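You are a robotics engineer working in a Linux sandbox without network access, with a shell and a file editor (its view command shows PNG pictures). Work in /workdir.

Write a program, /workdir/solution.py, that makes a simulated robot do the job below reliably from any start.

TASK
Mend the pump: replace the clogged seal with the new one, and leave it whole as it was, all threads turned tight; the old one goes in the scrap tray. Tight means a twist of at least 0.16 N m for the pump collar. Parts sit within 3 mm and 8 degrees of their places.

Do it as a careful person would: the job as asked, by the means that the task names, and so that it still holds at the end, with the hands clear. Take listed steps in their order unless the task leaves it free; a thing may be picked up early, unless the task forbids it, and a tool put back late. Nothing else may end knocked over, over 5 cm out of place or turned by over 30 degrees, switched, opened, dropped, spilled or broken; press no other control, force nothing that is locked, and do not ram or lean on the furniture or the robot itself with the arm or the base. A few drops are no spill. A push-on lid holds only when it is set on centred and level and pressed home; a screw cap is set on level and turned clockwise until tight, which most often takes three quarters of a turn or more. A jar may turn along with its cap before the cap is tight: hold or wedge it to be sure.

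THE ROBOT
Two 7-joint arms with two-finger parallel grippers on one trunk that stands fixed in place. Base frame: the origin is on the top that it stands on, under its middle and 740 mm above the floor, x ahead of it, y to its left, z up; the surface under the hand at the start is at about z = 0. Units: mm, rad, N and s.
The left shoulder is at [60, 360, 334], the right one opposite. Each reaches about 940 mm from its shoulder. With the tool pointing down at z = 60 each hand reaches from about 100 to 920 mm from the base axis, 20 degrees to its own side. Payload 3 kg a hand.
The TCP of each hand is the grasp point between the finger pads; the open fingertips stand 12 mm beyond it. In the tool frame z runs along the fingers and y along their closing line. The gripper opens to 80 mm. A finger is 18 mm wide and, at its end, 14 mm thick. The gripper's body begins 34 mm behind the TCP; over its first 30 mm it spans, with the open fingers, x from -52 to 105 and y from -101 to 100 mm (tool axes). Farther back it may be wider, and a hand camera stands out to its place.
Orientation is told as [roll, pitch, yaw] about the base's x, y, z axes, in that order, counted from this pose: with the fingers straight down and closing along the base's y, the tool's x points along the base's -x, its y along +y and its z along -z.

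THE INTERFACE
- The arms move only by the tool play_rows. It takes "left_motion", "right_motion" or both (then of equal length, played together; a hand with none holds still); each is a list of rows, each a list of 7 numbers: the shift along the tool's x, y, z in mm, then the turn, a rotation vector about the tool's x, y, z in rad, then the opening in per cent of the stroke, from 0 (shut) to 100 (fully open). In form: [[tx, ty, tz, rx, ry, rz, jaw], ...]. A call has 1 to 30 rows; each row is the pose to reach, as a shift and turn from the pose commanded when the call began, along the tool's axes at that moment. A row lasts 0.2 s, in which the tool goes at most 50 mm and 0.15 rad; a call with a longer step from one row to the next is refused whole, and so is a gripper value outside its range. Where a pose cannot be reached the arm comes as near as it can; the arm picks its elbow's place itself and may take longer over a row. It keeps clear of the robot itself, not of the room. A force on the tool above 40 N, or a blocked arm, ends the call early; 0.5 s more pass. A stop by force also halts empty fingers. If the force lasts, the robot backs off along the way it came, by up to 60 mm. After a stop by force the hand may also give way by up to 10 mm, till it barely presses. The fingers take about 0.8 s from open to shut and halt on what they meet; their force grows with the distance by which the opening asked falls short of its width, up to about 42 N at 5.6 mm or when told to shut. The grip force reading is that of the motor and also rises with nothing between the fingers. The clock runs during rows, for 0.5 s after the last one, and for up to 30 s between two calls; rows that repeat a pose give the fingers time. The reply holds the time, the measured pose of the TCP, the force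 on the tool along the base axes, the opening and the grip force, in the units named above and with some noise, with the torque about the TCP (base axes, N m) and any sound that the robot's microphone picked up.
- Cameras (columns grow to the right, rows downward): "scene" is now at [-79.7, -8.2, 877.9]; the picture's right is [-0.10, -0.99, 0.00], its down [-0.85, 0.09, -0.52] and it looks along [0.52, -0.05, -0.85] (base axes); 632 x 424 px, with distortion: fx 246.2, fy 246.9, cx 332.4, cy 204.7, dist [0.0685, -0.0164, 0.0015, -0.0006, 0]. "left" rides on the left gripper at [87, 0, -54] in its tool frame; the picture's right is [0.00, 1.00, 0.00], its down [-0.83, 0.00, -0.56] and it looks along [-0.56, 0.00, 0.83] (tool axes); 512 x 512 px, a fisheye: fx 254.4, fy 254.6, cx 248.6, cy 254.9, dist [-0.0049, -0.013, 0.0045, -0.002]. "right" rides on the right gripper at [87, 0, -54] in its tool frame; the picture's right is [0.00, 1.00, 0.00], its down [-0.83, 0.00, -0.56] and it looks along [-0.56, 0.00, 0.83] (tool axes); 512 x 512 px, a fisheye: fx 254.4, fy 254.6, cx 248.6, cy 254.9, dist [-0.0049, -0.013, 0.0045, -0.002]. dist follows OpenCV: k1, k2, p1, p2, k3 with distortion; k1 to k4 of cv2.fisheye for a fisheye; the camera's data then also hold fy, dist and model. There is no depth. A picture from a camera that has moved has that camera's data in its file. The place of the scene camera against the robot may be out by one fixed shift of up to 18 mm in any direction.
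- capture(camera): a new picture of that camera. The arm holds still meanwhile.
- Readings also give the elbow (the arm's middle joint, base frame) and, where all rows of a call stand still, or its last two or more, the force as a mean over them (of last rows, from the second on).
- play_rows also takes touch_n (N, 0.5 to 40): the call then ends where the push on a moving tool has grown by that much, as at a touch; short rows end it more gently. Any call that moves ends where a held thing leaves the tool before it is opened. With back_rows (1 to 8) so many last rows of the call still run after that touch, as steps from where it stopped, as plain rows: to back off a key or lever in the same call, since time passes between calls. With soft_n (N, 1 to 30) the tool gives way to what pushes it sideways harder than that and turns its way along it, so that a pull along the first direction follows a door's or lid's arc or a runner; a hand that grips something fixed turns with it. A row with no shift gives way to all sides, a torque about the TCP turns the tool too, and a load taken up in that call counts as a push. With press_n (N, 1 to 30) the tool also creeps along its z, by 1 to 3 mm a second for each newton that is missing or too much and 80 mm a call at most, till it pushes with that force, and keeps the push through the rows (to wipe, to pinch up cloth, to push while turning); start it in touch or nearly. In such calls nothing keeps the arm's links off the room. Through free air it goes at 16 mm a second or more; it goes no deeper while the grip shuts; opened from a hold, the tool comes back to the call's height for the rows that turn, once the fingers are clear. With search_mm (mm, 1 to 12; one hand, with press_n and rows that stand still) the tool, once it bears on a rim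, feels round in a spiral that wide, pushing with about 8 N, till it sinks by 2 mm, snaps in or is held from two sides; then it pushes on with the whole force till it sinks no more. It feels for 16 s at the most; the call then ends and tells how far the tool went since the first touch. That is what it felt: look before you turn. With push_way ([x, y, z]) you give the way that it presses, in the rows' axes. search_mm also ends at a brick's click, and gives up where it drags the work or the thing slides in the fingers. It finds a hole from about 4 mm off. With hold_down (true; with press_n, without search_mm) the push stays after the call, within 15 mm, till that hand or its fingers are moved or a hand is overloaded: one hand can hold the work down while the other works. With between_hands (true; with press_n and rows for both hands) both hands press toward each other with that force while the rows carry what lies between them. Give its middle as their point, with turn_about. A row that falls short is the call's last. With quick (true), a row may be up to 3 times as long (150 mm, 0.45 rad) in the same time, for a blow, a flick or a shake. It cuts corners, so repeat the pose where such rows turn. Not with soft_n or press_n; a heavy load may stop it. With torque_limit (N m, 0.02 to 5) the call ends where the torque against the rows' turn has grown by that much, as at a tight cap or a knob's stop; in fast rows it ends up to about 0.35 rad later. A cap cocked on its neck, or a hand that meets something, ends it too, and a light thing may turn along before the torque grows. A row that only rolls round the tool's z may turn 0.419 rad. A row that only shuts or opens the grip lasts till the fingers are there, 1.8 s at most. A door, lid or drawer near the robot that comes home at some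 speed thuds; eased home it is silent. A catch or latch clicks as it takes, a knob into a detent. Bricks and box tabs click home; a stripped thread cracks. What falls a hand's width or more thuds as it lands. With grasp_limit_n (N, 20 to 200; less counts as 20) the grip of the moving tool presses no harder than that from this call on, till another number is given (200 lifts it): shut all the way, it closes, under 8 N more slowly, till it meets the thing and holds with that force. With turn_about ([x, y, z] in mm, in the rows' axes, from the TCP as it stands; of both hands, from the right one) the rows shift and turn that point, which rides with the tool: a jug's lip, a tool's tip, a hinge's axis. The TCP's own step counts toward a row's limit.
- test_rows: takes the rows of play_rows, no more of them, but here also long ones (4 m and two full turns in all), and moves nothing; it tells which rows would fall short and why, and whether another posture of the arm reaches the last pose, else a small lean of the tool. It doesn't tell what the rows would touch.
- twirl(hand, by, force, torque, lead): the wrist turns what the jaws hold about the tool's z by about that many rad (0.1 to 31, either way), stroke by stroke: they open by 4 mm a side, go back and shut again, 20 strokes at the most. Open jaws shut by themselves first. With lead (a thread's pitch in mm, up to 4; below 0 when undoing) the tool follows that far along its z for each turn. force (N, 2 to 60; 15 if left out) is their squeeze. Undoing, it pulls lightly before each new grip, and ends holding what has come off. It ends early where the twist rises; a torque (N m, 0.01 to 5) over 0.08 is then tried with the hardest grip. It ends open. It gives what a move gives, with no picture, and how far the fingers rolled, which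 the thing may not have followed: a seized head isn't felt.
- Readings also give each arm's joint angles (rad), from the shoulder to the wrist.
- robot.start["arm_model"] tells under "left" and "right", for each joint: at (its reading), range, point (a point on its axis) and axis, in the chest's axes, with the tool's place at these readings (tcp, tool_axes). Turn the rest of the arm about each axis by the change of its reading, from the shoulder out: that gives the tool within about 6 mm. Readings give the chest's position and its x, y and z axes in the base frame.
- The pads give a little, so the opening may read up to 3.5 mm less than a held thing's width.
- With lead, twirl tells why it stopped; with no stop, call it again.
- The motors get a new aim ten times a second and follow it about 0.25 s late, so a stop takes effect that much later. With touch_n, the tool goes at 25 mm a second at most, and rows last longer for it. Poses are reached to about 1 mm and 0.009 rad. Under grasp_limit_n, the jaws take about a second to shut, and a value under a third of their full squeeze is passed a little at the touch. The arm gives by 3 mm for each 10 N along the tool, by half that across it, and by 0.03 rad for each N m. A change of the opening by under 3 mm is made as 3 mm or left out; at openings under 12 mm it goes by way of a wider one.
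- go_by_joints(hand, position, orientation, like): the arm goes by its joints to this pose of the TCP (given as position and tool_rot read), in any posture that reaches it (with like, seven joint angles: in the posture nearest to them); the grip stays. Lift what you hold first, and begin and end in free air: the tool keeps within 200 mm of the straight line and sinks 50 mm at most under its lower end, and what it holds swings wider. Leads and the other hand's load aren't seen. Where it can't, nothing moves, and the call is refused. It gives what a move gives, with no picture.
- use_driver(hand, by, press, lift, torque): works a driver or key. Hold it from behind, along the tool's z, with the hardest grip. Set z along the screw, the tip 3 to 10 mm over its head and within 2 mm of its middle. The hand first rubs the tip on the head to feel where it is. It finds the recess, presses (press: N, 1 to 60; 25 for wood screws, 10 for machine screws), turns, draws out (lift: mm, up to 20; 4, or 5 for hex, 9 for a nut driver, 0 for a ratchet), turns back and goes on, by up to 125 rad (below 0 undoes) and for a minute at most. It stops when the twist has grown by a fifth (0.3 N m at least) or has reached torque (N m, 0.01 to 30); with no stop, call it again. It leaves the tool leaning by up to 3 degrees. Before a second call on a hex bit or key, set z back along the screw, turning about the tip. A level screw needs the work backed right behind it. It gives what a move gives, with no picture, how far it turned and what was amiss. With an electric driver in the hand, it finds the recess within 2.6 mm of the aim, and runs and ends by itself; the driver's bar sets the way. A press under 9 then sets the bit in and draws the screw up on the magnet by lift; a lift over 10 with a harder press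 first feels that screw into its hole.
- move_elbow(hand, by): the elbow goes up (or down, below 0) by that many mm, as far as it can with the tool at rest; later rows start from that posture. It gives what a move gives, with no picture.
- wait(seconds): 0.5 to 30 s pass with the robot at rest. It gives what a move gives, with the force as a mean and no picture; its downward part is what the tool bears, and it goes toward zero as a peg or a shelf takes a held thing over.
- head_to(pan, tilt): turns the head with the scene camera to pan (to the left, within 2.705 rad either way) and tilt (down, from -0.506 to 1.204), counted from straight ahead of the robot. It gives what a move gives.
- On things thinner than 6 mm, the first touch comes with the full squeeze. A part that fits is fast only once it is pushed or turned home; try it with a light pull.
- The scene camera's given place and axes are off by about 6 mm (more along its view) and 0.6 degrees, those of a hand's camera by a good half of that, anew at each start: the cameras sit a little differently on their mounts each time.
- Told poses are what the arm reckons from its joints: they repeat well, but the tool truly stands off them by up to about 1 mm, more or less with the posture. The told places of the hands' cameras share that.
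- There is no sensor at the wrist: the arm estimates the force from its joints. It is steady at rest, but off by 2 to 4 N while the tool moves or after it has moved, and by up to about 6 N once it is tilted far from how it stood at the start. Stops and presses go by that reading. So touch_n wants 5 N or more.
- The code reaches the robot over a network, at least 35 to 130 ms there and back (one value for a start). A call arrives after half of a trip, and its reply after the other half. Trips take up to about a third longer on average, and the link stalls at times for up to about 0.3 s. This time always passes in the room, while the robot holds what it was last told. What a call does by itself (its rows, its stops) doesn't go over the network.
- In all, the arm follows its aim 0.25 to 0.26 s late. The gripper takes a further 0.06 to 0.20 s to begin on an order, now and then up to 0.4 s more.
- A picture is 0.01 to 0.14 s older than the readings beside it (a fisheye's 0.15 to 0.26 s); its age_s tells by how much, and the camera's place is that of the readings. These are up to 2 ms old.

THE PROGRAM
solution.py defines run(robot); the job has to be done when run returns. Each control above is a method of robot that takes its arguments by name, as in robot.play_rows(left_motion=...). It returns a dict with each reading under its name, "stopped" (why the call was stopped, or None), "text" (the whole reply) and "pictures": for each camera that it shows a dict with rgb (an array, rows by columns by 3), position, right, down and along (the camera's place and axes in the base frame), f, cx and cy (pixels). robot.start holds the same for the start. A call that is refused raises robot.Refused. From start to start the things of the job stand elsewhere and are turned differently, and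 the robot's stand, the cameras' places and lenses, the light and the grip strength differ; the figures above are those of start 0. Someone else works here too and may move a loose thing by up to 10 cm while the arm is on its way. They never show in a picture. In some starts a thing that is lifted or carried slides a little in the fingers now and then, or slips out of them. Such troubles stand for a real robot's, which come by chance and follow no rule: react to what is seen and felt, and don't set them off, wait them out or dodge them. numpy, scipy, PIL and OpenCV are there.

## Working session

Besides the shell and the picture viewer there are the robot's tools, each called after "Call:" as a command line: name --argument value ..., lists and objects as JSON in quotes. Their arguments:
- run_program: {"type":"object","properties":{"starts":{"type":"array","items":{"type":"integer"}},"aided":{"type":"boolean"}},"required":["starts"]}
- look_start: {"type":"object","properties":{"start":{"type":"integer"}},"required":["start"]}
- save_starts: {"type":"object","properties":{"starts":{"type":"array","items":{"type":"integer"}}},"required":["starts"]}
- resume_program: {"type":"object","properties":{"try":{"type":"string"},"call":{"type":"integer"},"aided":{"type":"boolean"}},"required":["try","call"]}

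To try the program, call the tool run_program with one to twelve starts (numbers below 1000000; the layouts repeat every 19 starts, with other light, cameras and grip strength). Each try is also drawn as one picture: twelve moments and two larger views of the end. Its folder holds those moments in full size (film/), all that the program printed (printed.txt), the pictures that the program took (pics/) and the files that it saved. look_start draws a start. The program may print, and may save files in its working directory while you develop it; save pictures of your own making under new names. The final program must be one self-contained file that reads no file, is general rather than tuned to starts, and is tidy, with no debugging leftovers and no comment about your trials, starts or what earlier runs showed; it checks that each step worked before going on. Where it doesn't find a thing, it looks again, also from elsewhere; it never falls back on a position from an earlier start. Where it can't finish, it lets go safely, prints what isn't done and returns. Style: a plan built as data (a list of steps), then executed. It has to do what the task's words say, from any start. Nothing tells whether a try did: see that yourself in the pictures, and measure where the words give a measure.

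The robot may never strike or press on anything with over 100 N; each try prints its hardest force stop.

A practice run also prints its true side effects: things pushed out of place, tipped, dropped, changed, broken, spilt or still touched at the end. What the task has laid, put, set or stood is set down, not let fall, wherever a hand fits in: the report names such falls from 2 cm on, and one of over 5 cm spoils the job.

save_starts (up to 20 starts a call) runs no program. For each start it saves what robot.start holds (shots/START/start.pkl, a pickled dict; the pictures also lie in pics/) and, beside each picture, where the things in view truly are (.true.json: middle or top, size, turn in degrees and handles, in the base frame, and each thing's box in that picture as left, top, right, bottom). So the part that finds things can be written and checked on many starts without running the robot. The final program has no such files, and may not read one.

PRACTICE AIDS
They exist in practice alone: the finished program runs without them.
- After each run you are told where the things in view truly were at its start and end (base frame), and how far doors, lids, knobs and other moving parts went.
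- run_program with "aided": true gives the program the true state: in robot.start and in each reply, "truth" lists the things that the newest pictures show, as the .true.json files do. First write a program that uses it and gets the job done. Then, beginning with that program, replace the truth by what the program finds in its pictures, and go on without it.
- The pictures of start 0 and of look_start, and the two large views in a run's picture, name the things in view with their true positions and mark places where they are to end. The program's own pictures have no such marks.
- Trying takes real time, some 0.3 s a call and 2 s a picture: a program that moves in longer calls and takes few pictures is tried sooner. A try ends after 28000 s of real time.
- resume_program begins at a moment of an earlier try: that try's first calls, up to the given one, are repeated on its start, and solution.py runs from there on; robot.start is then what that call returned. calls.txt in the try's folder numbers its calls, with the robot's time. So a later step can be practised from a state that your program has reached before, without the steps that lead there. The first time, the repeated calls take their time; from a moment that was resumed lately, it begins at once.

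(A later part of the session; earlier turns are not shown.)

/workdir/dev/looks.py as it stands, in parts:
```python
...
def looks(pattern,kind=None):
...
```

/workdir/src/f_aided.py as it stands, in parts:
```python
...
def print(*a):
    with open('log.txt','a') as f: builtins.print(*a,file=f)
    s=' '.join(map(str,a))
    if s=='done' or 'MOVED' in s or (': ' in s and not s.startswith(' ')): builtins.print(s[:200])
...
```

```bash
cd /workdir; cat src/g_job.py src/f_aided.py
```

```text
# ------------------------------------------------------------------ the job

class Job:
    """The skills that the plan is made of. Each can be begun again after trouble."""

    def __init__(self, robot):
        self.room = Room({"unseen": Thing((LEAFLET_HEIGHT + 15) * UP), "panel": Thing(np.array([490.0, 0, 0]))})
        self.planner = Planner(robot.start, self.room)
        self.body = Body(robot, self.planner)
        self.eyes = Eyes(self.body, self.room)
        self.things, self.hold = self.room.things, None

    # looking round

    def survey(self):
        body = self.body
        for hand in HANDS:
            body.slide(hand, max(400 - body.pose(hand)[0][2], 0) * UP, pace=35)
        for hand in sorted(HANDS, key=lambda hand: -abs(body.pose(hand)[0][1])):
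            body.rest(hand)
        for hand in HANDS:
            self.eyes.calibrate(hand)
        self.things.update(self.eyes.survey())
        self.things.pop("unseen", None)
        jug = self.things["jug"]
        self.things["plunger"] = Thing(jug.place, jug.yaw + math.pi)
        self.things["panel"] = Thing(jug.place + [PANEL_BEHIND, 0, 0])
        for name in ("old seal", "collar", "spring", "head"):
            self.things[name] = Thing(jug.place + PARTS[name].seat * UP, jug.yaw + math.pi)

    def find_pump(self):
        """Look at the pump from close by, and put right what the view from afar made of it."""
        stations = [station for hand in HANDS for station in self.planner.grasps(hand, "head", 0.0)[:1]]
        stations = stations or [station for hand in HANDS for station in self.planner.grasps(hand, "head", PITCHES[3])[:1]]
        if not stations:
            raise Trouble("no hand gets over the pump")
        station = min(stations, key=lambda station: station.cost)
        self.body.approach(station)
        shift = self.see_pump(station.hand)
        self.eyes.scene_shift = self.eyes.scene_shift + shift
        for name in ("tray", "leaflet", "new seal", "panel"):
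            self.things[name].place = self.things[name].place + shift

    def glance(self):
        moved = self.eyes.glance()
        if moved:
            raise Trouble(f"the {moved[0]} is away from where it was")

    def see_pump(self, hand):
        shift = self.eyes.pump(hand, self.hold) - self.things["jug"].place
        for name, thing in self.things.items():
            if name in ("jug", "plunger") or thing.place[2] > 50:
                thing.place = thing.place + shift
        return shift

    def where(self, name):
        place = self.things[name].place
        return "pump" if place[2] > 50 else "tray" if place[2] > 2 else "table"

    # taking and putting

    def come_over(self, station, name):
        """Bring the open hand over a part, by sight; the station moves with what is seen."""
        body, hand = self.body, station.hand
        self.glance()
        body.jaws(hand, PARTS[name].opening)
        body.approach(station)
        for _ in range(3):
            before = self.things[name].place
            if self.where(name) == "pump":
                self.see_pump(hand)
            else:
                self.things[name] = self.eyes.part(hand, name)
            shift = self.things[name].place - before
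            if np.linalg.norm(shift) > 12:
                raise Trouble(f"the {name} is {np.linalg.norm(shift):.0f} mm from where it was")
            station.point = station.point + shift
            body.approach(station)
            if np.linalg.norm(shift) < 4:
                break
        if body.lower(hand, station.point[2]) > station.point[2] + 2.5:
            raise Trouble(f"the fingers met something over the {name}")

    def close_on(self, hand, name):
        part, body = PARTS[name], self.body
        body.jaws(hand, 0, grasp_limit_n=part.squeeze)
        if not -4 < body.width(hand) - 2 * part.radius < 3:
            raise Trouble(f"the fingers closed to {body.width(hand):.1f} mm on the {name}")

    def take_up(self, hand, name):
        """From here on the part counts as being in the hand."""
        thing, (point, axes) = self.things.pop(name), self.body.pose(hand)
        place = axes.T @ (thing.place - point) * [1, 0, 1]
        self.hold = Hold(name, hand, place, axes.T @ about_z(thing.yaw))
        self.body.load[hand] = self.hold.balls()

    def held_thing(self):
        point, axes = self.body.pose(self.hold.hand)
        turn = axes @ self.hold.axes
        return Thing(point + axes @ self.hold.place, math.atan2(turn[1, 0], turn[0, 0]))

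    def check_hold(self):
        hold = self.hold
        if hold and self.body.width(hold.hand) < 2 * PARTS[hold.name].radius - 5:
            self.let_go()
            raise Trouble(f"the {hold.name} slipped out of the fingers")

    def let_go(self):
        hold = self.hold
        self.things[hold.name] = self.held_thing()
        self.hold, self.body.load[hold.hand] = None, np.empty((0, 4))
        self.body.jaws(hold.hand, PARTS[hold.name].opening - 4)

    def lift_out(self):
        """Lift the held part clear of the plunger or the table."""
        hand, bottom = self.hold.hand, self.held_thing().place[2]
        rise = max(CLEAR - bottom, 10) if bottom > 50 else HOVER - 5
        self.body.slide(hand, rise * UP, pace=6)
        self.check_hold()

    def pick(self, name, goal):
        """Take a part in a grasp from which it can go to its goal, or else to a better place on the table."""
        postures = {hand: self.body.joints(hand) for hand in HANDS}
        grasp = self.planner.transfer(name, goal, postures) or self.planner.transfer(name, "table", postures)
        if grasp is None:
            raise Trouble(f"no hand gets at the {name}")
        print("  pick", name, grasp.hand, grasp.point.round(), (Rotation.from_matrix(grasp.axes*[1,-1,-1]).as_euler('yxz')[[2,0,1]]/DEG).round())
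        self.body.rest(other(grasp.hand))
        self.come_over(grasp, name)
        self.close_on(grasp.hand, name)
        self.take_up(grasp.hand, name)
        self.lift_out()

    def set_down_station(self, goal):
        """The best station for putting the held part at its goal, or else on the table; and which it is."""
        hold, body = self.hold, self.body
        for goal in (goal, goal, "table"):
            station = self.planner.set_down(hold, goal, body.joints(hold.hand))
            if station:
                return station, goal
        raise Trouble(f"there is no place for the {hold.name}")

    def put(self, goal):
        body, hold = self.body, self.hold
        self.eyes.glance()
        station, goal = self.set_down_station(goal)
        print("  put", hold.name, goal, station.hand, station.point.round(), (Rotation.from_matrix(station.axes*[1,-1,-1]).as_euler('yxz')[[2,0,1]]/DEG).round())
        body.approach(station)
        self.check_hold()
        if goal == "pump":
            self.fit(station)
        else:
            if goal == "tray":
                before, self.things["tray"] = self.things["tray"], self.eyes.tray(hold.hand)
                if np.linalg.norm(self.things["tray"].place - before.place) > 6:
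                    return
            self.eyes.look_held(hold)
            reached = body.lower(hold.hand, station.point[2], overrun=6)
            print("  set down at", round(reached - station.point[2], 1))
            self.check_hold()
            if reached > station.point[2] + 12:
                raise Trouble(f"something is in the way of the {hold.name}")
        self.let_go()
        place = self.things[hold.name].place
        if goal == "pump":
            place[:2] = self.things["jug"].place[:2]
        else:
            place[2] = TRAY_FLOOR * (goal == "tray")
        body.slide(hold.hand, max(HOVER, (CLEAR + 12 - station.point[2]) * (goal == "pump")) * UP)

    def fit(self, station):
        """Thread the held part over the plunger, down to where it rests."""
        body, hold = self.body, self.hold
        part = PARTS[hold.name]
        rests = part.seat + {"collar": THREAD_LENGTH, "head": 6.5}.get(hold.name, 0)
        body.slide(hold.hand, (PLUNGER_TOP + 12 - self.held_thing().place[2]) * UP)
        self.see_pump(hold.hand)
        hold.place = self.eyes.held(hold)
        point = self.things["jug"].place - station.axes @ hold.place
        body.approach(station, point + (PLUNGER_TOP + 12) * UP)
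        reached = body.lower(hold.hand, point[2] + rests, overrun=3) - point[2]
        self.check_hold()
        print(f"  {hold.name} rests at {reached:.1f}")
        if reached > rests + 2:
            raise Trouble(f"the {hold.name} stops {reached - rests:.1f} mm too high")
        if part.spout:
            self.press_home(point[2] + part.seat)

    def press_home(self, height):
        body, hand = self.body, self.hold.hand
        body.heard = ""
        for _ in range(10):
            body.slide(hand, -2 * UP, pace=1, stay=2)
            if "snap" in body.heard or body.lift_force(hand) > 33:
                break
        print("  pressed with", body.lift_force(hand), body.heard, body.pose(hand)[0][2] - height)
        body.slide(hand, 0.3 * max(body.lift_force(hand) - 3, 0) * UP, pace=2, stay=1)
        if "snap" not in body.heard:
            raise Trouble("the head did not snap home")

    def bring(self, name, goal):
        for _ in range(5):
            if self.hold is None:
                if self.where(name) == goal:
                    return
                self.pick(name, goal)
            self.put(goal)
        raise Trouble(f"the {name} does not get to the {goal}")

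    # the head and the collar

    def pull_head(self):
        body = self.body
        pair = self.planner.pulls()
        if pair is None:
            raise Trouble("the hands find no room to pull the head off")
        puller, holder = pair
        hand, helper, jug = puller.hand, holder.hand, self.things["jug"].place
        for arm in (helper, hand):
            body.rest(arm)
        self.glance()
        body.jaws(helper, 0)
        body.approach(holder)
        self.come_over(puller, "head")
        self.close_on(hand, "head")
        self.take_up(hand, "head")
        body.slide(hand, PLUNGER_PLAY * UP, pace=3, touch_n=7)
        holder.point = holder.point + self.things["jug"].place - jug
        body.slide(helper, holder.point + 14 * UP - body.pose(helper)[0], pace=8, touch_n=8)
        reached = body.lower(helper, holder.point[2] - 3, overrun=12)
        print("  holder touches at", reached, holder.point[2])
        body.play(helper, np.zeros((8, 3)), press_n=22, hold_down=True, push_way=(-body.pose(helper)[1][2]).tolist())
        body.heard, start = "", body.pose(hand)[0][2]
        for _ in range(14):
            body.slide(hand, 2.5 * UP, pace=1.25, stay=2)
            print("  pull", body.pose(hand)[0][2], body.lift_force(hand), body.now[helper + "_wrist_force"], body.pose(helper)[0])
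            if "pop" in body.heard or body.lift_force(hand) < -33:
                break
        body.slide(hand, 8 * UP, pace=3, touch_n=7)
        body.slide(helper, 20 * UP, pace=6)
        body.slide(helper, 20 * UP - 40 * holder.axes[:, 2])
        self.check_hold()
        if "pop" not in body.heard:
            raise Trouble("the head did not come off")
        if not self.planner.route(helper, body.joints(helper), REST, gripper_balls(0), body.joints(hand), effort=0):
            body.rest(hand)
        body.rest(helper)

    def collar_station(self):
        stations = [station for station in map(self.planner.strokes, HANDS) if station and station.sweep > 0.6]
        if not stations:
            raise Trouble("no hand can turn the collar")
        return min(stations, key=lambda station: station.cost)

    def spin(self, hand, angle, rise=0.0, pace=0.14, **options):
        """Turn the hand about the vertical; tell how far it went and whether it ran to its end."""
        before = self.body.pose(hand)[1]
        shares = np.linspace(0, 1, 1 + math.ceil(abs(angle) / pace))[1:]
        free = self.body.play(hand, np.outer(shares, rise * UP), shares * angle, **options)
        turn = self.body.pose(hand)[1] @ before.T
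        return angle / 2 + wrap(math.atan2(turn[1, 0], turn[0, 0]) - angle / 2), free

    def unscrew(self):
        body, station, part = self.body, self.collar_station(), PARTS["collar"]
        hand, lead, turned_by = station.hand, THREAD_PITCH / math.tau, 0.0
        body.rest(other(hand))
        self.come_over(station, "collar")
        while turned_by < 5 * math.tau:
            self.close_on(hand, "collar")
            angle, _ = self.spin(hand, station.sweep, station.sweep * lead)
            turned_by += angle
            print("  turned", turned_by, body.pose(hand)[0], body.joints(hand), body.now[hand + "_wrist_force"])
            if turned_by * lead > THREAD_LENGTH - 1:
                top = body.pose(hand)[0][2]
                body.slide(hand, 7 * UP, pace=1, stay=2, touch_n=6)
                print("  pull test", body.pose(hand)[0][2] - top, body.lift_force(hand), body.now["stopped"])
                if not body.now["stopped"] and body.lift_force(hand) > -5:
                    self.things["collar"].place[2] = body.pose(hand)[0][2] - part.grip
                    self.take_up(hand, "collar")
                    self.lift_out()
                    return
                body.slide(hand, (top - body.pose(hand)[0][2]) * UP, pace=2)
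            body.jaws(hand, part.opening - 6)
            self.spin(hand, -angle, pace=0.4)
        raise Trouble("the collar does not come off")

    def tighten(self):
        body, station, part = self.body, self.collar_station(), PARTS["collar"]
        hand, lead, turned_by = station.hand, THREAD_PITCH / math.tau, 0.0
        low = station.point[2]
        station.point = station.point + (self.things["collar"].place[2] - part.seat - 1) * UP
        body.rest(other(hand))
        self.come_over(station, "collar")
        angle = -station.sweep
        while turned_by < 5 * math.tau:
            self.spin(hand, -angle, pace=0.4)
            self.close_on(hand, "collar")
            if turned_by == 0:
                body.slide(hand, -1.5 * UP)
            sink = min(station.sweep * lead, max(body.pose(hand)[0][2] - low + 1, 0))
            angle, free = self.spin(hand, -station.sweep, -sink, torque_limit=0.45)
            turned_by -= angle
            print("  turned", turned_by, body.pose(hand)[0], body.now[hand + "_wrist_torque"], body.now[hand + "_wrist_force"], free)
            if not free:
                for _ in range(3):
                    more, free = self.spin(hand, -0.2, pace=0.02, torque_limit=0.5)
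                    print("   more", more, free, body.now[hand + "_wrist_torque"])
                body.jaws(hand, part.opening - 6)
                self.things["collar"].place[2] = part.seat
                body.slide(hand, 70 * UP)
                return
            body.jaws(hand, part.opening - 6)
        raise Trouble("the collar does not get tight")

    def clear_hands(self):
        self.eyes.glance()
        for hand in HANDS:
            self.body.rest(hand)
        self.eyes.glance()


PLAN = [
    ("look over the table", Job.survey),
    ("find the pump", Job.find_pump),
    ("pull the head off", Job.pull_head),
    ("set the head aside", Job.bring, "head", "table"),
    ("set the spring aside", Job.bring, "spring", "table"),
    ("unscrew the collar", Job.unscrew),
    ("set the collar aside", Job.bring, "collar", "table"),
    ("put the clogged seal in the scrap tray", Job.bring, "old seal", "tray"),
    ("fit the new seal", Job.bring, "new seal", "pump"),
    ("set the collar on", Job.bring, "collar", "pump"),
    ("turn the collar tight", Job.tighten),
    ("put the spring back", Job.bring, "spring", "pump"),
    ("press the head on", Job.bring, "head", "pump"),
    ("take the hands clear", Job.clear_hands),
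]


def run(robot):
    job = Job(robot)
    for index, (title, skill, *arguments) in enumerate(PLAN):
        for attempt in range(3):
            print(f"{title} t={job.body.now['time_s']}")
            try:
                skill(job, *arguments)
                break
            except Trouble as trouble:
                print(f"{title}: {trouble}")
                if "from where it was" not in str(trouble):
                    job.eyes.debug()
                    return
        else:
            return
    print("done")
NAMES={'head':'pump head','spring':'pump spring','collar':'pump collar','old seal':'clogged seal','new seal':'new seal'}
import json,builtins
def print(*a):
    with open('log.txt','a') as f: builtins.print(*a,file=f)
    s=' '.join(map(str,a))
    if s=='done' or 'MOVED' in s or (': ' in s and not s.startswith(' ')): builtins.print(s[:200])
class Eyes:
    def __init__(self, body, room):
        self.body,self.room=body,room; self.log=[]
        call=body.call
        def spy(control,**a):
            r=call(control,**a)
            for l in r['text'].split('\n'):
                if not l.startswith(('left_','right_','chest','head pan','time_s','left joints','right joints')) and 'as much as was asked' not in l and 'stops so far' not in l and control!='capture': print('   |',control,l[:200])
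            if control=='go_by_joints':
                e=np.abs(body.joints(a['hand'])-a['like']).max()
                e=np.abs((body.joints(a['hand'])-a['like'])@np.array([[1,0,1,0,0,0,0],[0,1,0,0,0,0,0],[0,0,0,1,0,0,0],[0,0,0,0,1,0,0],[0,0,0,0,0,0,1]]).T).max()
                if e>0.15: print('   posture off by',e.round(2),body.joints(a['hand']),np.round(a['like'],2))
            return r
        body.call=spy
    def shot(self,cam,what):
        self.body.picture(cam); T=self.body.now.get('truth') or []
        self.log.append(dict(cam=cam,what=what,truth=T,now={k:v for k,v in self.body.now.items() if k.startswith(('left_','right_','time'))}))
        json.dump(self.log,open('looks.json','w'))
        return {t['name']:dict(t,centre=t.get('centre') or t['top']) for t in T}
    def thing(self,name,t):
        p=np.array([*t['centre'][:2],t['foot_top_z'][0]]); yaw=(t['yaw']-90)*DEG
        if name=='head': p[:2]-=17.5*np.array([math.cos(yaw),math.sin(yaw)])
        if t['tilt']>3: print('   tilted',name,t)
        return Thing(p,yaw)
    def calibrate(self,hand): self.shot(hand,['fingers'])
    def overview(self):
        body=self.body
        self.shot('scene',['glance',{n:[*t.place,t.yaw] for n,t in self.room.things.items()}]); view=View(body.now['pictures']['scene'],self.scene_shift)
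        for hand,arm in body.planner.arms.items():
            view.hide(arm.balls(body.joints(hand)[None],np.vstack([gripper_balls(body.width(hand)),body.load[hand]]))[0]+[0,0,0,10])
        return view
    def survey(self):
        self.body.call('head_to',pan=0.0,tilt=1.15); self.scene_shift=np.zeros(3)
        view=self.overview(); found={n:spot(view,n) for n in PATTERNS}
        return {n:t for n,(t,s) in found.items()}
    def glance(self):
        view,moved,out=self.overview(),[],''
        for name in ('leaflet','tray','new seal'):
            thing=self.room.things.get(name)
            if thing is None or thing.place[2]>2: continue
            here=PATTERNS[name].scorer(view)(np.array([[*thing.place[:2],thing.yaw]]))[0]
            found,score=spot(view,name,thing.place); d=np.linalg.norm(found.place-thing.place)
            out+=' %s %.2f/%.2f/%.0f'%(name,here,score,d)
            if score>max(here+0.3,{'new seal':0.55,'tray':0.55,'leaflet':0.2}[name]) and d>10:
                self.room.things[name]=found; moved.append(name); print('   MOVED',name,thing,found)
        print('   glance t=%.0f'%self.body.now['time_s'],out)
        return moved
    def pump(self,hand,hold):
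        T=self.T=self.shot(hand,['pump',hold and [hold.name,hold.place.tolist(),hold.axes.tolist()],[n for n,t in self.room.things.items() if t.place[2]>50]])
        t=T.get('pump barrel') or T.get('pump plunger') or T.get('green paint jug') or T.get('pump collar')
        return np.array([*t['centre'][:2],0.])
    def part(self,hand,name):
        T=self.shot(hand,['part',name,self.room.things[name].place.tolist(),self.room.things[name].yaw])
        if NAMES[name] not in T: T=self.shot('scene',['lost',name])
        return self.thing(name,T[NAMES[name]])
    def tray(self,hand):
        T=self.shot(hand,['tray'])
        if 'scrap tray' not in T: T=self.shot('scene',['lost','tray'])
        t=T['scrap tray']; return Thing(np.array([*t['centre'][:2],0.]),t['yaw']*DEG)
    def held(self,hold):
        if NAMES[hold.name] not in self.T: print('   held not in truth'); return hold.place
        p,R=self.body.pose(hold.hand); new=R.T@(self.thing(hold.name,self.T[NAMES[hold.name]]).place-p)
        print('   in hand',hold.name,(new-hold.place).round(1))
        return new if np.abs(new-hold.place).max()>1.2 else hold.place
    def look_held(self,hold):
        self.T=self.shot(hold.hand,['held',hold.name,hold.place.tolist(),hold.axes.tolist()]); return self.held(hold)
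    def debug(self):
        for c in ('left','right','scene'):
            T=self.shot(c,['debug'])
            for t in T.values():
                if 'tilt' in t and 'leaf' not in t['name']: print('   ',c,t['name'],t['centre'],t['yaw'],t['tilt'],t['foot_top_z'])
```

```bash
cd /workdir; cat src/f1_view.py dev/cam.py dev/looks.py
```

```text
# ------------------------------------------------------------------ pictures

class View:
    """A picture with its camera, whose told place is put right by a shift."""

    def __init__(self, picture, shift=0.0):
        self.picture, self.position = picture, np.array(picture["position"], float) + shift
        self.axes = np.array([picture[key] for key in ("right", "down", "along")], float)
        self.rgb = np.asarray(picture["rgb"], np.float32)
        self.hidden = np.zeros(self.rgb.shape[:2], np.uint8)

    def project(self, points):
        lens, k = self.picture, self.picture["dist"]
        x, y, z = np.moveaxis(((points - self.position) @ self.axes.T).astype(np.float32), -1, 0)
        if lens["model"] == "fisheye":
            off = np.hypot(x, y) + 1e-6
            angle = np.arctan2(off, z)
            square = np.minimum(angle * angle, 2)
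            scale = angle / off * (1 + square * (k[0] + square * (k[1] + square * (k[2] + square * k[3]))))
            x, y = x * scale, y * scale
        else:
            x, y = x / np.maximum(z, 1), y / np.maximum(z, 1)
            square = np.minimum(x * x + y * y, 3)
            scale = 1 + square * (k[0] + square * (k[1] + square * k[4])) + 2 * (k[2] * y + k[3] * x)
            x, y = x * scale + k[3] * square, y * scale + k[2] * square
        return np.stack([lens["f"] * x + lens["cx"], lens["fy"] * y + lens["cy"]], -1).astype(np.float32)

    def hide(self, balls):
        """Mark what lies behind the balls as hidden."""
        rays = unit(balls[:, :3] - self.position)
        across = unit(np.cross(rays, self.axes[0]))
        angles = np.arange(12)[:, None, None] * math.tau / 12
        rings = balls[:, :3] + 1.1 * balls[:, 3:] * (np.cos(angles) * across + np.sin(angles) * np.cross(rays, across))
        for ring in self.project(rings.swapaxes(0, 1)[rays @ self.axes[2] > 0.3]):
            cv2.fillConvexPoly(self.hidden, cv2.convexHull(np.clip(ring, -2000, 2000).astype(np.int32)), 1)

    def tint(self, colour):
        """For each pixel, how surely it has that colour, from 0 to 1."""
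        channel, low, high = TINTS[colour]
        rgb = cv2.GaussianBlur(self.rgb, (0, 0), 0.6)
        lit = rgb[rgb.sum(-1) > 120][::5]
        rgb = rgb / np.median(lit / lit.mean(1, keepdims=True), axis=0)
        excess = (rgb[..., channel] - np.delete(rgb, channel, -1).max(-1)) / (rgb.sum(-1) + 30)
        return np.clip((excess - low) / (high - low), 0, 1)


TINTS = {"red": (0, 0.1, 0.3), "green": (1, 0.015, 0.06), "blue": (2, 0.04, 0.14)}


def sample(layer, pixels):
    return cv2.remap(layer, pixels, None, cv2.INTER_LINEAR)


def climb(score, start, spread, rounds=9, size=120):
    """The numbers near start that score best, found by a cloud of trials that draws together; and their score."""
    random, middle, cover = np.random.default_rng(0), np.array(start, float), np.diag(np.square(spread))
    for _ in range(rounds):
        trials = random.multivariate_normal(middle, cover, size)
        best = trials[np.argsort(-score(trials))[:size // 8]]
        middle, cover = best.mean(0), (best - middle).T @ (best - middle) / len(best)
    return middle, score(middle[None])[0]


def seek(score, values, peaks=3):
    """Try every combination of the values, then climb from the best few; return the best numbers and their score."""
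    trials = combinations(*values).T
    steps = np.array([value[1] - value[0] if len(value) > 1 else 1e-6 for value in values])
    scores = np.concatenate([score(chunk) for chunk in np.array_split(trials, 1 + len(trials) // 2000)])
    found = []
    for _ in range(peaks):
        best = trials[np.argmax(scores)]
        found.append(climb(score, best, steps / 2))
        scores[(np.abs(trials - best) < 2.5 * steps).all(1)] = -np.inf
    return max(found, key=lambda peak: peak[1])


def about(middle, reach, step):
    count = round(reach / step)
    return middle + step * np.arange(-count, count + 1)


# ------------------------------------------------------------------ things as patterns of colour

@dataclass
class Pattern:
    """Points of a thing that have a colour, and points round about that do not."""
    colour: str
    inside: np.ndarray
    outside: np.ndarray
    step: float          # how finely it has to be sought
    turn: float          # how far round it has to be sought

    def scorer(self, view):
        """Scores poses (x, y, yaw): 1 where it is seen whole, 0 where it is hidden and -1 where it is missing."""
        tint, shown = view.tint(self.colour), 1.0 - view.hidden
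        layers = [(points, (layer * shown).astype(np.float32)) for points, layer in ((self.inside, 2 * tint - 1), (self.outside, -1.5 * tint))]

        def score(poses):
            turn, place = about_z(poses[:, 2]).swapaxes(1, 2), poses[:, None] * [1, 1, 0]
            return sum(sample(layer, view.project(points @ turn + place)).mean(1) for points, layer in layers)
        return score


def ring(radius, height, count):
    angles = np.arange(count) * math.tau / count
    return np.column_stack([radius * np.cos(angles), radius * np.sin(angles), np.full(count, height)])


def rim(half_x, half_y, height, count=32):
    """Points round a level rectangle."""
    points = ring(1, 0, count)
    return points / np.abs(points).max(1, keepdims=True) * [half_x, half_y, 0] + height * UP


def leaflet_pattern():
    """The green jugs that are printed on the leaflet."""
    prints = [(155, 226, 33, 24), (-99, 54, 34, 34), (104, 43, 26, 18), (49, 216, 19, 13), (-52, 212, 15, 11),
              (-154, 215, 19, 13), (152, 126, 18, 13), (50, 124, 16, 11), (-52, 123, 14, 10)]
    inside = np.vstack([rim(0.6 * wide, 0.6 * high, 0, 8) + [y, up, 0] for y, up, wide, high in prints])
    outside = np.vstack([rim(wide + 15, high + 15, 0, 12) + [y, up, 0] for y, up, wide, high in prints])
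    face = np.array([[0, 1, 0], [math.sin(LEAFLET_LEAN), 0, math.cos(LEAFLET_LEAN)], [0, 0, 0]])
    foot = np.array([-LEAFLET_DEPTH / 2, 0, 0])
    return Pattern("green", foot + inside @ face, foot + outside @ face, 14, 48 * DEG)


PATTERNS = {
    "leaflet": leaflet_pattern(),
    "jug": Pattern("green", rim(48, 48, 68), np.vstack([rim(62, 62, 68), rim(76, 76, 68)]), 10, 40 * DEG),
    "tray": Pattern("red", np.vstack([rim(50, 40, 22), rim(25, 20, 22, 8)]), rim(61, 51, 22), 12, 90 * DEG),
    "new seal": Pattern("blue", ring(10, 12, 12), ring(20, 12, 12), 5, 0),
}


def spot(view, name, near=None):
    """Seek a thing all over the table, or near a place; return it with its score."""
    pattern = PATTERNS[name]
    step = pattern.step
    xs, ys = (about(250, 320, step), about(0, 440, step)) if near is None else (about(at, 130, step) for at in near[:2])
    (x, y, yaw), score = seek(pattern.scorer(view), (xs, ys, about(0, pattern.turn, 8 * DEG)))
    return Thing(np.array([x, y, 0.0]), yaw), score


import json, numpy as np, cv2, glob
def load(f):
    d=json.load(open(f[:-4]+'.json'))
    d={k:(np.array(v,float) if isinstance(v,list) else v) for k,v in d.items()}
    d['rgb']=cv2.imread(f)[:,:,::-1].copy(); return d
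def axes(c): return np.array([c['right'],c['down'],c['along']])
def K(c): return np.array([[c['f'],0,c['cx']],[0,c['fy'],c['cy']],[0,0,1.]])
def project(c,P):
    P=np.asarray(P,float); sh=P.shape[:-1]
    q=(P.reshape(-1,3)-c['position'])@axes(c).T; k=c['dist']
    if c['model']=='fisheye':
        r=np.hypot(q[:,0],q[:,1])+1e-9; t=np.arctan2(r,q[:,2]); t2=t*t
        s=t*(1+t2*(k[0]+t2*(k[1]+t2*(k[2]+t2*k[3]))))/r; x,y=q[:,0]*s,q[:,1]*s
    else:
        a,b=q[:,0]/q[:,2],q[:,1]/q[:,2]; r2=a*a+b*b; s=1+r2*(k[0]+r2*(k[1]+r2*k[4]))
        x=a*s+2*k[2]*a*b+k[3]*(r2+2*a*a); y=b*s+k[2]*(r2+2*b*b)+2*k[3]*a*b
    return np.stack([c['f']*x+c['cx'],c['fy']*y+c['cy']],-1).reshape(*sh,2)
def ray(c,uv):
    uv=np.asarray(uv,float).reshape(-1,1,2)
    if c['model']=='fisheye': n=cv2.fisheye.undistortPoints(uv,K(c),c['dist'])
    else: n=cv2.undistortPoints(uv,K(c),c['dist'])
    n=n.reshape(-1,2); d=np.c_[n,np.ones(len(n))]@axes(c)
    return d/np.linalg.norm(d,axis=1,keepdims=True)
def onplane(c,uv,z):
    d=ray(c,uv); return c['position']+d*((z-c['position'][2])/d[:,2])[:,None]
def tri(obs):
    A=np.zeros((3,3)); b=np.zeros(3)
    for c,uv in obs:
        d=ray(c,uv)[0]; M=np.eye(3)-np.outer(d,d); A+=M; b+=M@c['position']
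    return np.linalg.solve(A,b)
def plane_view(c,o,u,v,W,H,s):
    a,b=np.meshgrid(np.arange(int(W/s))*s,np.arange(int(H/s))*s)
    P=np.array(o,float)+a[...,None]*np.array(u,float)+b[...,None]*np.array(v,float)
    m=project(c,P).astype(np.float32)
    return cv2.remap(c['rgb'],m[...,0],m[...,1],cv2.INTER_CUBIC)[:,:,::-1].copy()
def grid(im,x0,y0,s,step,sx=1,sy=1):
    H,W=im.shape[:2]
    for i in range(0,W):
        v=x0+sx*i*s
        if abs(v/step-round(v/step))<s/step/2: cv2.line(im,(i,0),(i,H),(0,200,255),1) if False else [cv2.circle(im,(i,j),0,(0,200,255),1) for j in range(0,H,4)]; cv2.putText(im,str(int(round(v))),(i+2,12),0,0.35,(0,255,255),1)
    for j in range(0,H):
        v=y0+sy*j*s
        if abs(v/step-round(v/step))<s/step/2: [cv2.circle(im,(i,j),0,(0,200,255),1) for i in range(0,W,4)]; cv2.putText(im,str(int(round(v))),(2,j-2),0,0.35,(0,255,255),1)
    return im
import json,glob,os,numpy as np,cv2
from cam import load
def looks(pattern,kind=None):
    out=[]
    for d in sorted(glob.glob('/workdir/runs/'+pattern)):
        if not os.path.exists(d+'/looks.json'): continue
        L=json.load(open(d+'/looks.json')); F=[f for f in sorted(glob.glob(d+'/pics/*.png'),key=lambda f:int(os.path.basename(f).split('_')[0])) if not os.path.basename(f).startswith('000_')]
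        for l,f in zip(L,F):
            assert l['cam'] in f,(l['cam'],f)
            l['file']=f; l['run']=os.path.basename(d); l['T']={t['name']:dict(t,centre=t.get('centre') or t['top']) for t in l['truth']}
            if kind is None or l['what'][0] in kind: out.append(l)
    return out
```

```bash
cd /workdir; export OMP_NUM_THREADS=1; cat tmp/mont.py tmp/z1.py tmp/z2.py; ls runs | tail -30; cat > tmp/a1.py <<'E'
import sys; sys.path.insert(0,'dev')
from looks import *
L=looks('023_start103')
ims=[]
for l in L:
    if l['cam']!='scene':
        print(l['file'][-20:],l['what'][:2] if l['what'][0]!='pump' else (l['what'][1] and l['what'][1][0], l['what'][2]))
        im=cv2.imread(l['file']); cv2.putText(im,l['what'][0]+' '+l['file'].split('/')[-1],(5,20),0,0.6,(0,0,255),2); ims.append(im)
ims=ims[2:]
for k in range(0,len(ims),12):
    c=ims[k:k+12]; c+= [np.zeros_like(c[0])]*(12-len(c))
    cv2.imwrite('tmp/m%d.png'%(k//12+1),np.vstack([np.hstack(c[i:i+4]) for i in (0,4,8)]))
E
python3 tmp/a1.py
```

```text
import sys, cv2, numpy as np
def montage(ims, cols, out, scale=1.0):
    h=max(i.shape[0] for i in ims); w=max(i.shape[1] for i in ims)
    rows=(len(ims)+cols-1)//cols
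    M=np.zeros((rows*h, cols*w,3),np.uint8)
    for k,i in enumerate(ims):
        r,c=divmod(k,cols); M[r*h:r*h+i.shape[0], c*w:c*w+i.shape[1]]=i
    if scale!=1: M=cv2.resize(M,None,fx=scale,fy=scale,interpolation=cv2.INTER_AREA if scale<1 else cv2.INTER_CUBIC)
    cv2.imwrite(out,M)
if __name__=='__main__':
    out=sys.argv[1]; cols=int(sys.argv[2]); scale=float(sys.argv[3])
    ims=[]
    for f in sys.argv[4:]:
        i=cv2.imread(f); cv2.putText(i,f[-28:],(3,14),0,0.45,(0,255,255),1); ims.append(i)
    montage(ims,cols,out,scale)
import sys; sys.path.insert(0,'/workdir/dev')
from looks import *; from cam import *
NAMES={'head':'pump head','spring':'pump spring','collar':'pump collar','old seal':'clogged seal','new seal':'new seal'}
rows=[]
for name in ('head','spring','collar','new seal'):
    L=[l for l in looks('02[23]*',['part']) if l['what'][1]==name and NAMES[name] in l['T']]; row=[]
    for l in L[::2][:7]:
        c=load(l['file']); u,v=project(c,l['T'][NAMES[name]]['centre']); h={'head':75,'collar':65}.get(name,35)
        im=cv2.getRectSubPix(c['rgb'],(2*h,2*h),(float(u),float(v))).astype(np.float32); im=np.clip(im*230/np.percentile(im,99),0,255).astype(np.uint8)
        row.append(cv2.resize(im,(270,270),interpolation=cv2.INTER_CUBIC)[:,:,::-1])
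    rows.append(np.hstack(row))
cv2.imwrite('tmp/m1.png',np.vstack(rows))
import sys; sys.path.insert(0,'/workdir/dev')
from looks import *; from cam import *
L=looks('02[23]*',['fingers']); rows=[]
for k in range(3):
    row=[]
    for l in L[k*11:k*11+3]:
        c=load(l['file']); h=l['cam']; p=np.array(l['now'][h+'_position'])
        from scipy.spatial.transform import Rotation
        R=Rotation.from_euler('xyz',l['now'][h+'_tool_rot']).as_matrix()*[-1,1,-1]
        if k==0: print((c['position']-p)@R,l['now'][h+'_gripper_width'])
        for s in (-1,1):
            u,v=project(c,p+R@[0,s*47,0]); im=cv2.getRectSubPix(c['rgb'],(80,100),(float(u),float(v))).astype(np.float32); im=np.clip(255*(im/np.percentile(im,99))**0.6,0,255).astype(np.uint8)
            row.append(cv2.resize(im,(320,400),interpolation=cv2.INTER_CUBIC)[:,:,::-1])
    rows.append(np.hstack(row))
cv2.imwrite('tmp/m1.png',np.vstack(rows))
019_start0
019_start2
020_start1
020_start3
020_start4
020_start5
020_start6
020_start7
021_start5
022_start13
022_start4
022_start5
022_start6
022_start7
022_start9
023_start103
023_start105
023_start106
023_start107
023_start109
023_start110
023_start111
023_start112
023_start113
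023_start114
023_start115
023_start116
024_start11
024_start18
024_start8
03/pics/009_left.png ['fingers']
3/pics/012_right.png ['fingers']
3/pics/022_right.png (None, ['old seal', 'collar', 'spring', 'head'])
3/pics/049_right.png (None, ['old seal', 'collar', 'spring', 'head'])
3/pics/082_right.png ['held', 'head']
3/pics/094_right.png (None, ['old seal', 'collar', 'spring'])
3/pics/104_right.png ['held', 'spring']
3/pics/115_right.png (None, ['old seal', 'collar'])
3/pics/148_right.png ['held', 'collar']
03/pics/166_left.png (None, ['old seal'])
03/pics/177_left.png ['tray']
03/pics/179_left.png ['held', 'old seal']
03/pics/189_left.png ['part', 'new seal']
03/pics/192_left.png ['part', 'new seal']
03/pics/205_left.png ('new seal', [])
3/pics/223_right.png ['part', 'collar']
3/pics/236_right.png ('collar', ['new seal'])
3/pics/247_right.png (None, ['new seal', 'collar'])
3/pics/284_right.png ['part', 'spring']
3/pics/294_right.png ('spring', ['new seal', 'collar'])
3/pics/305_right.png ['part', 'head']
3/pics/316_right.png ('head', ['new seal', 'collar', 'spring'])
```

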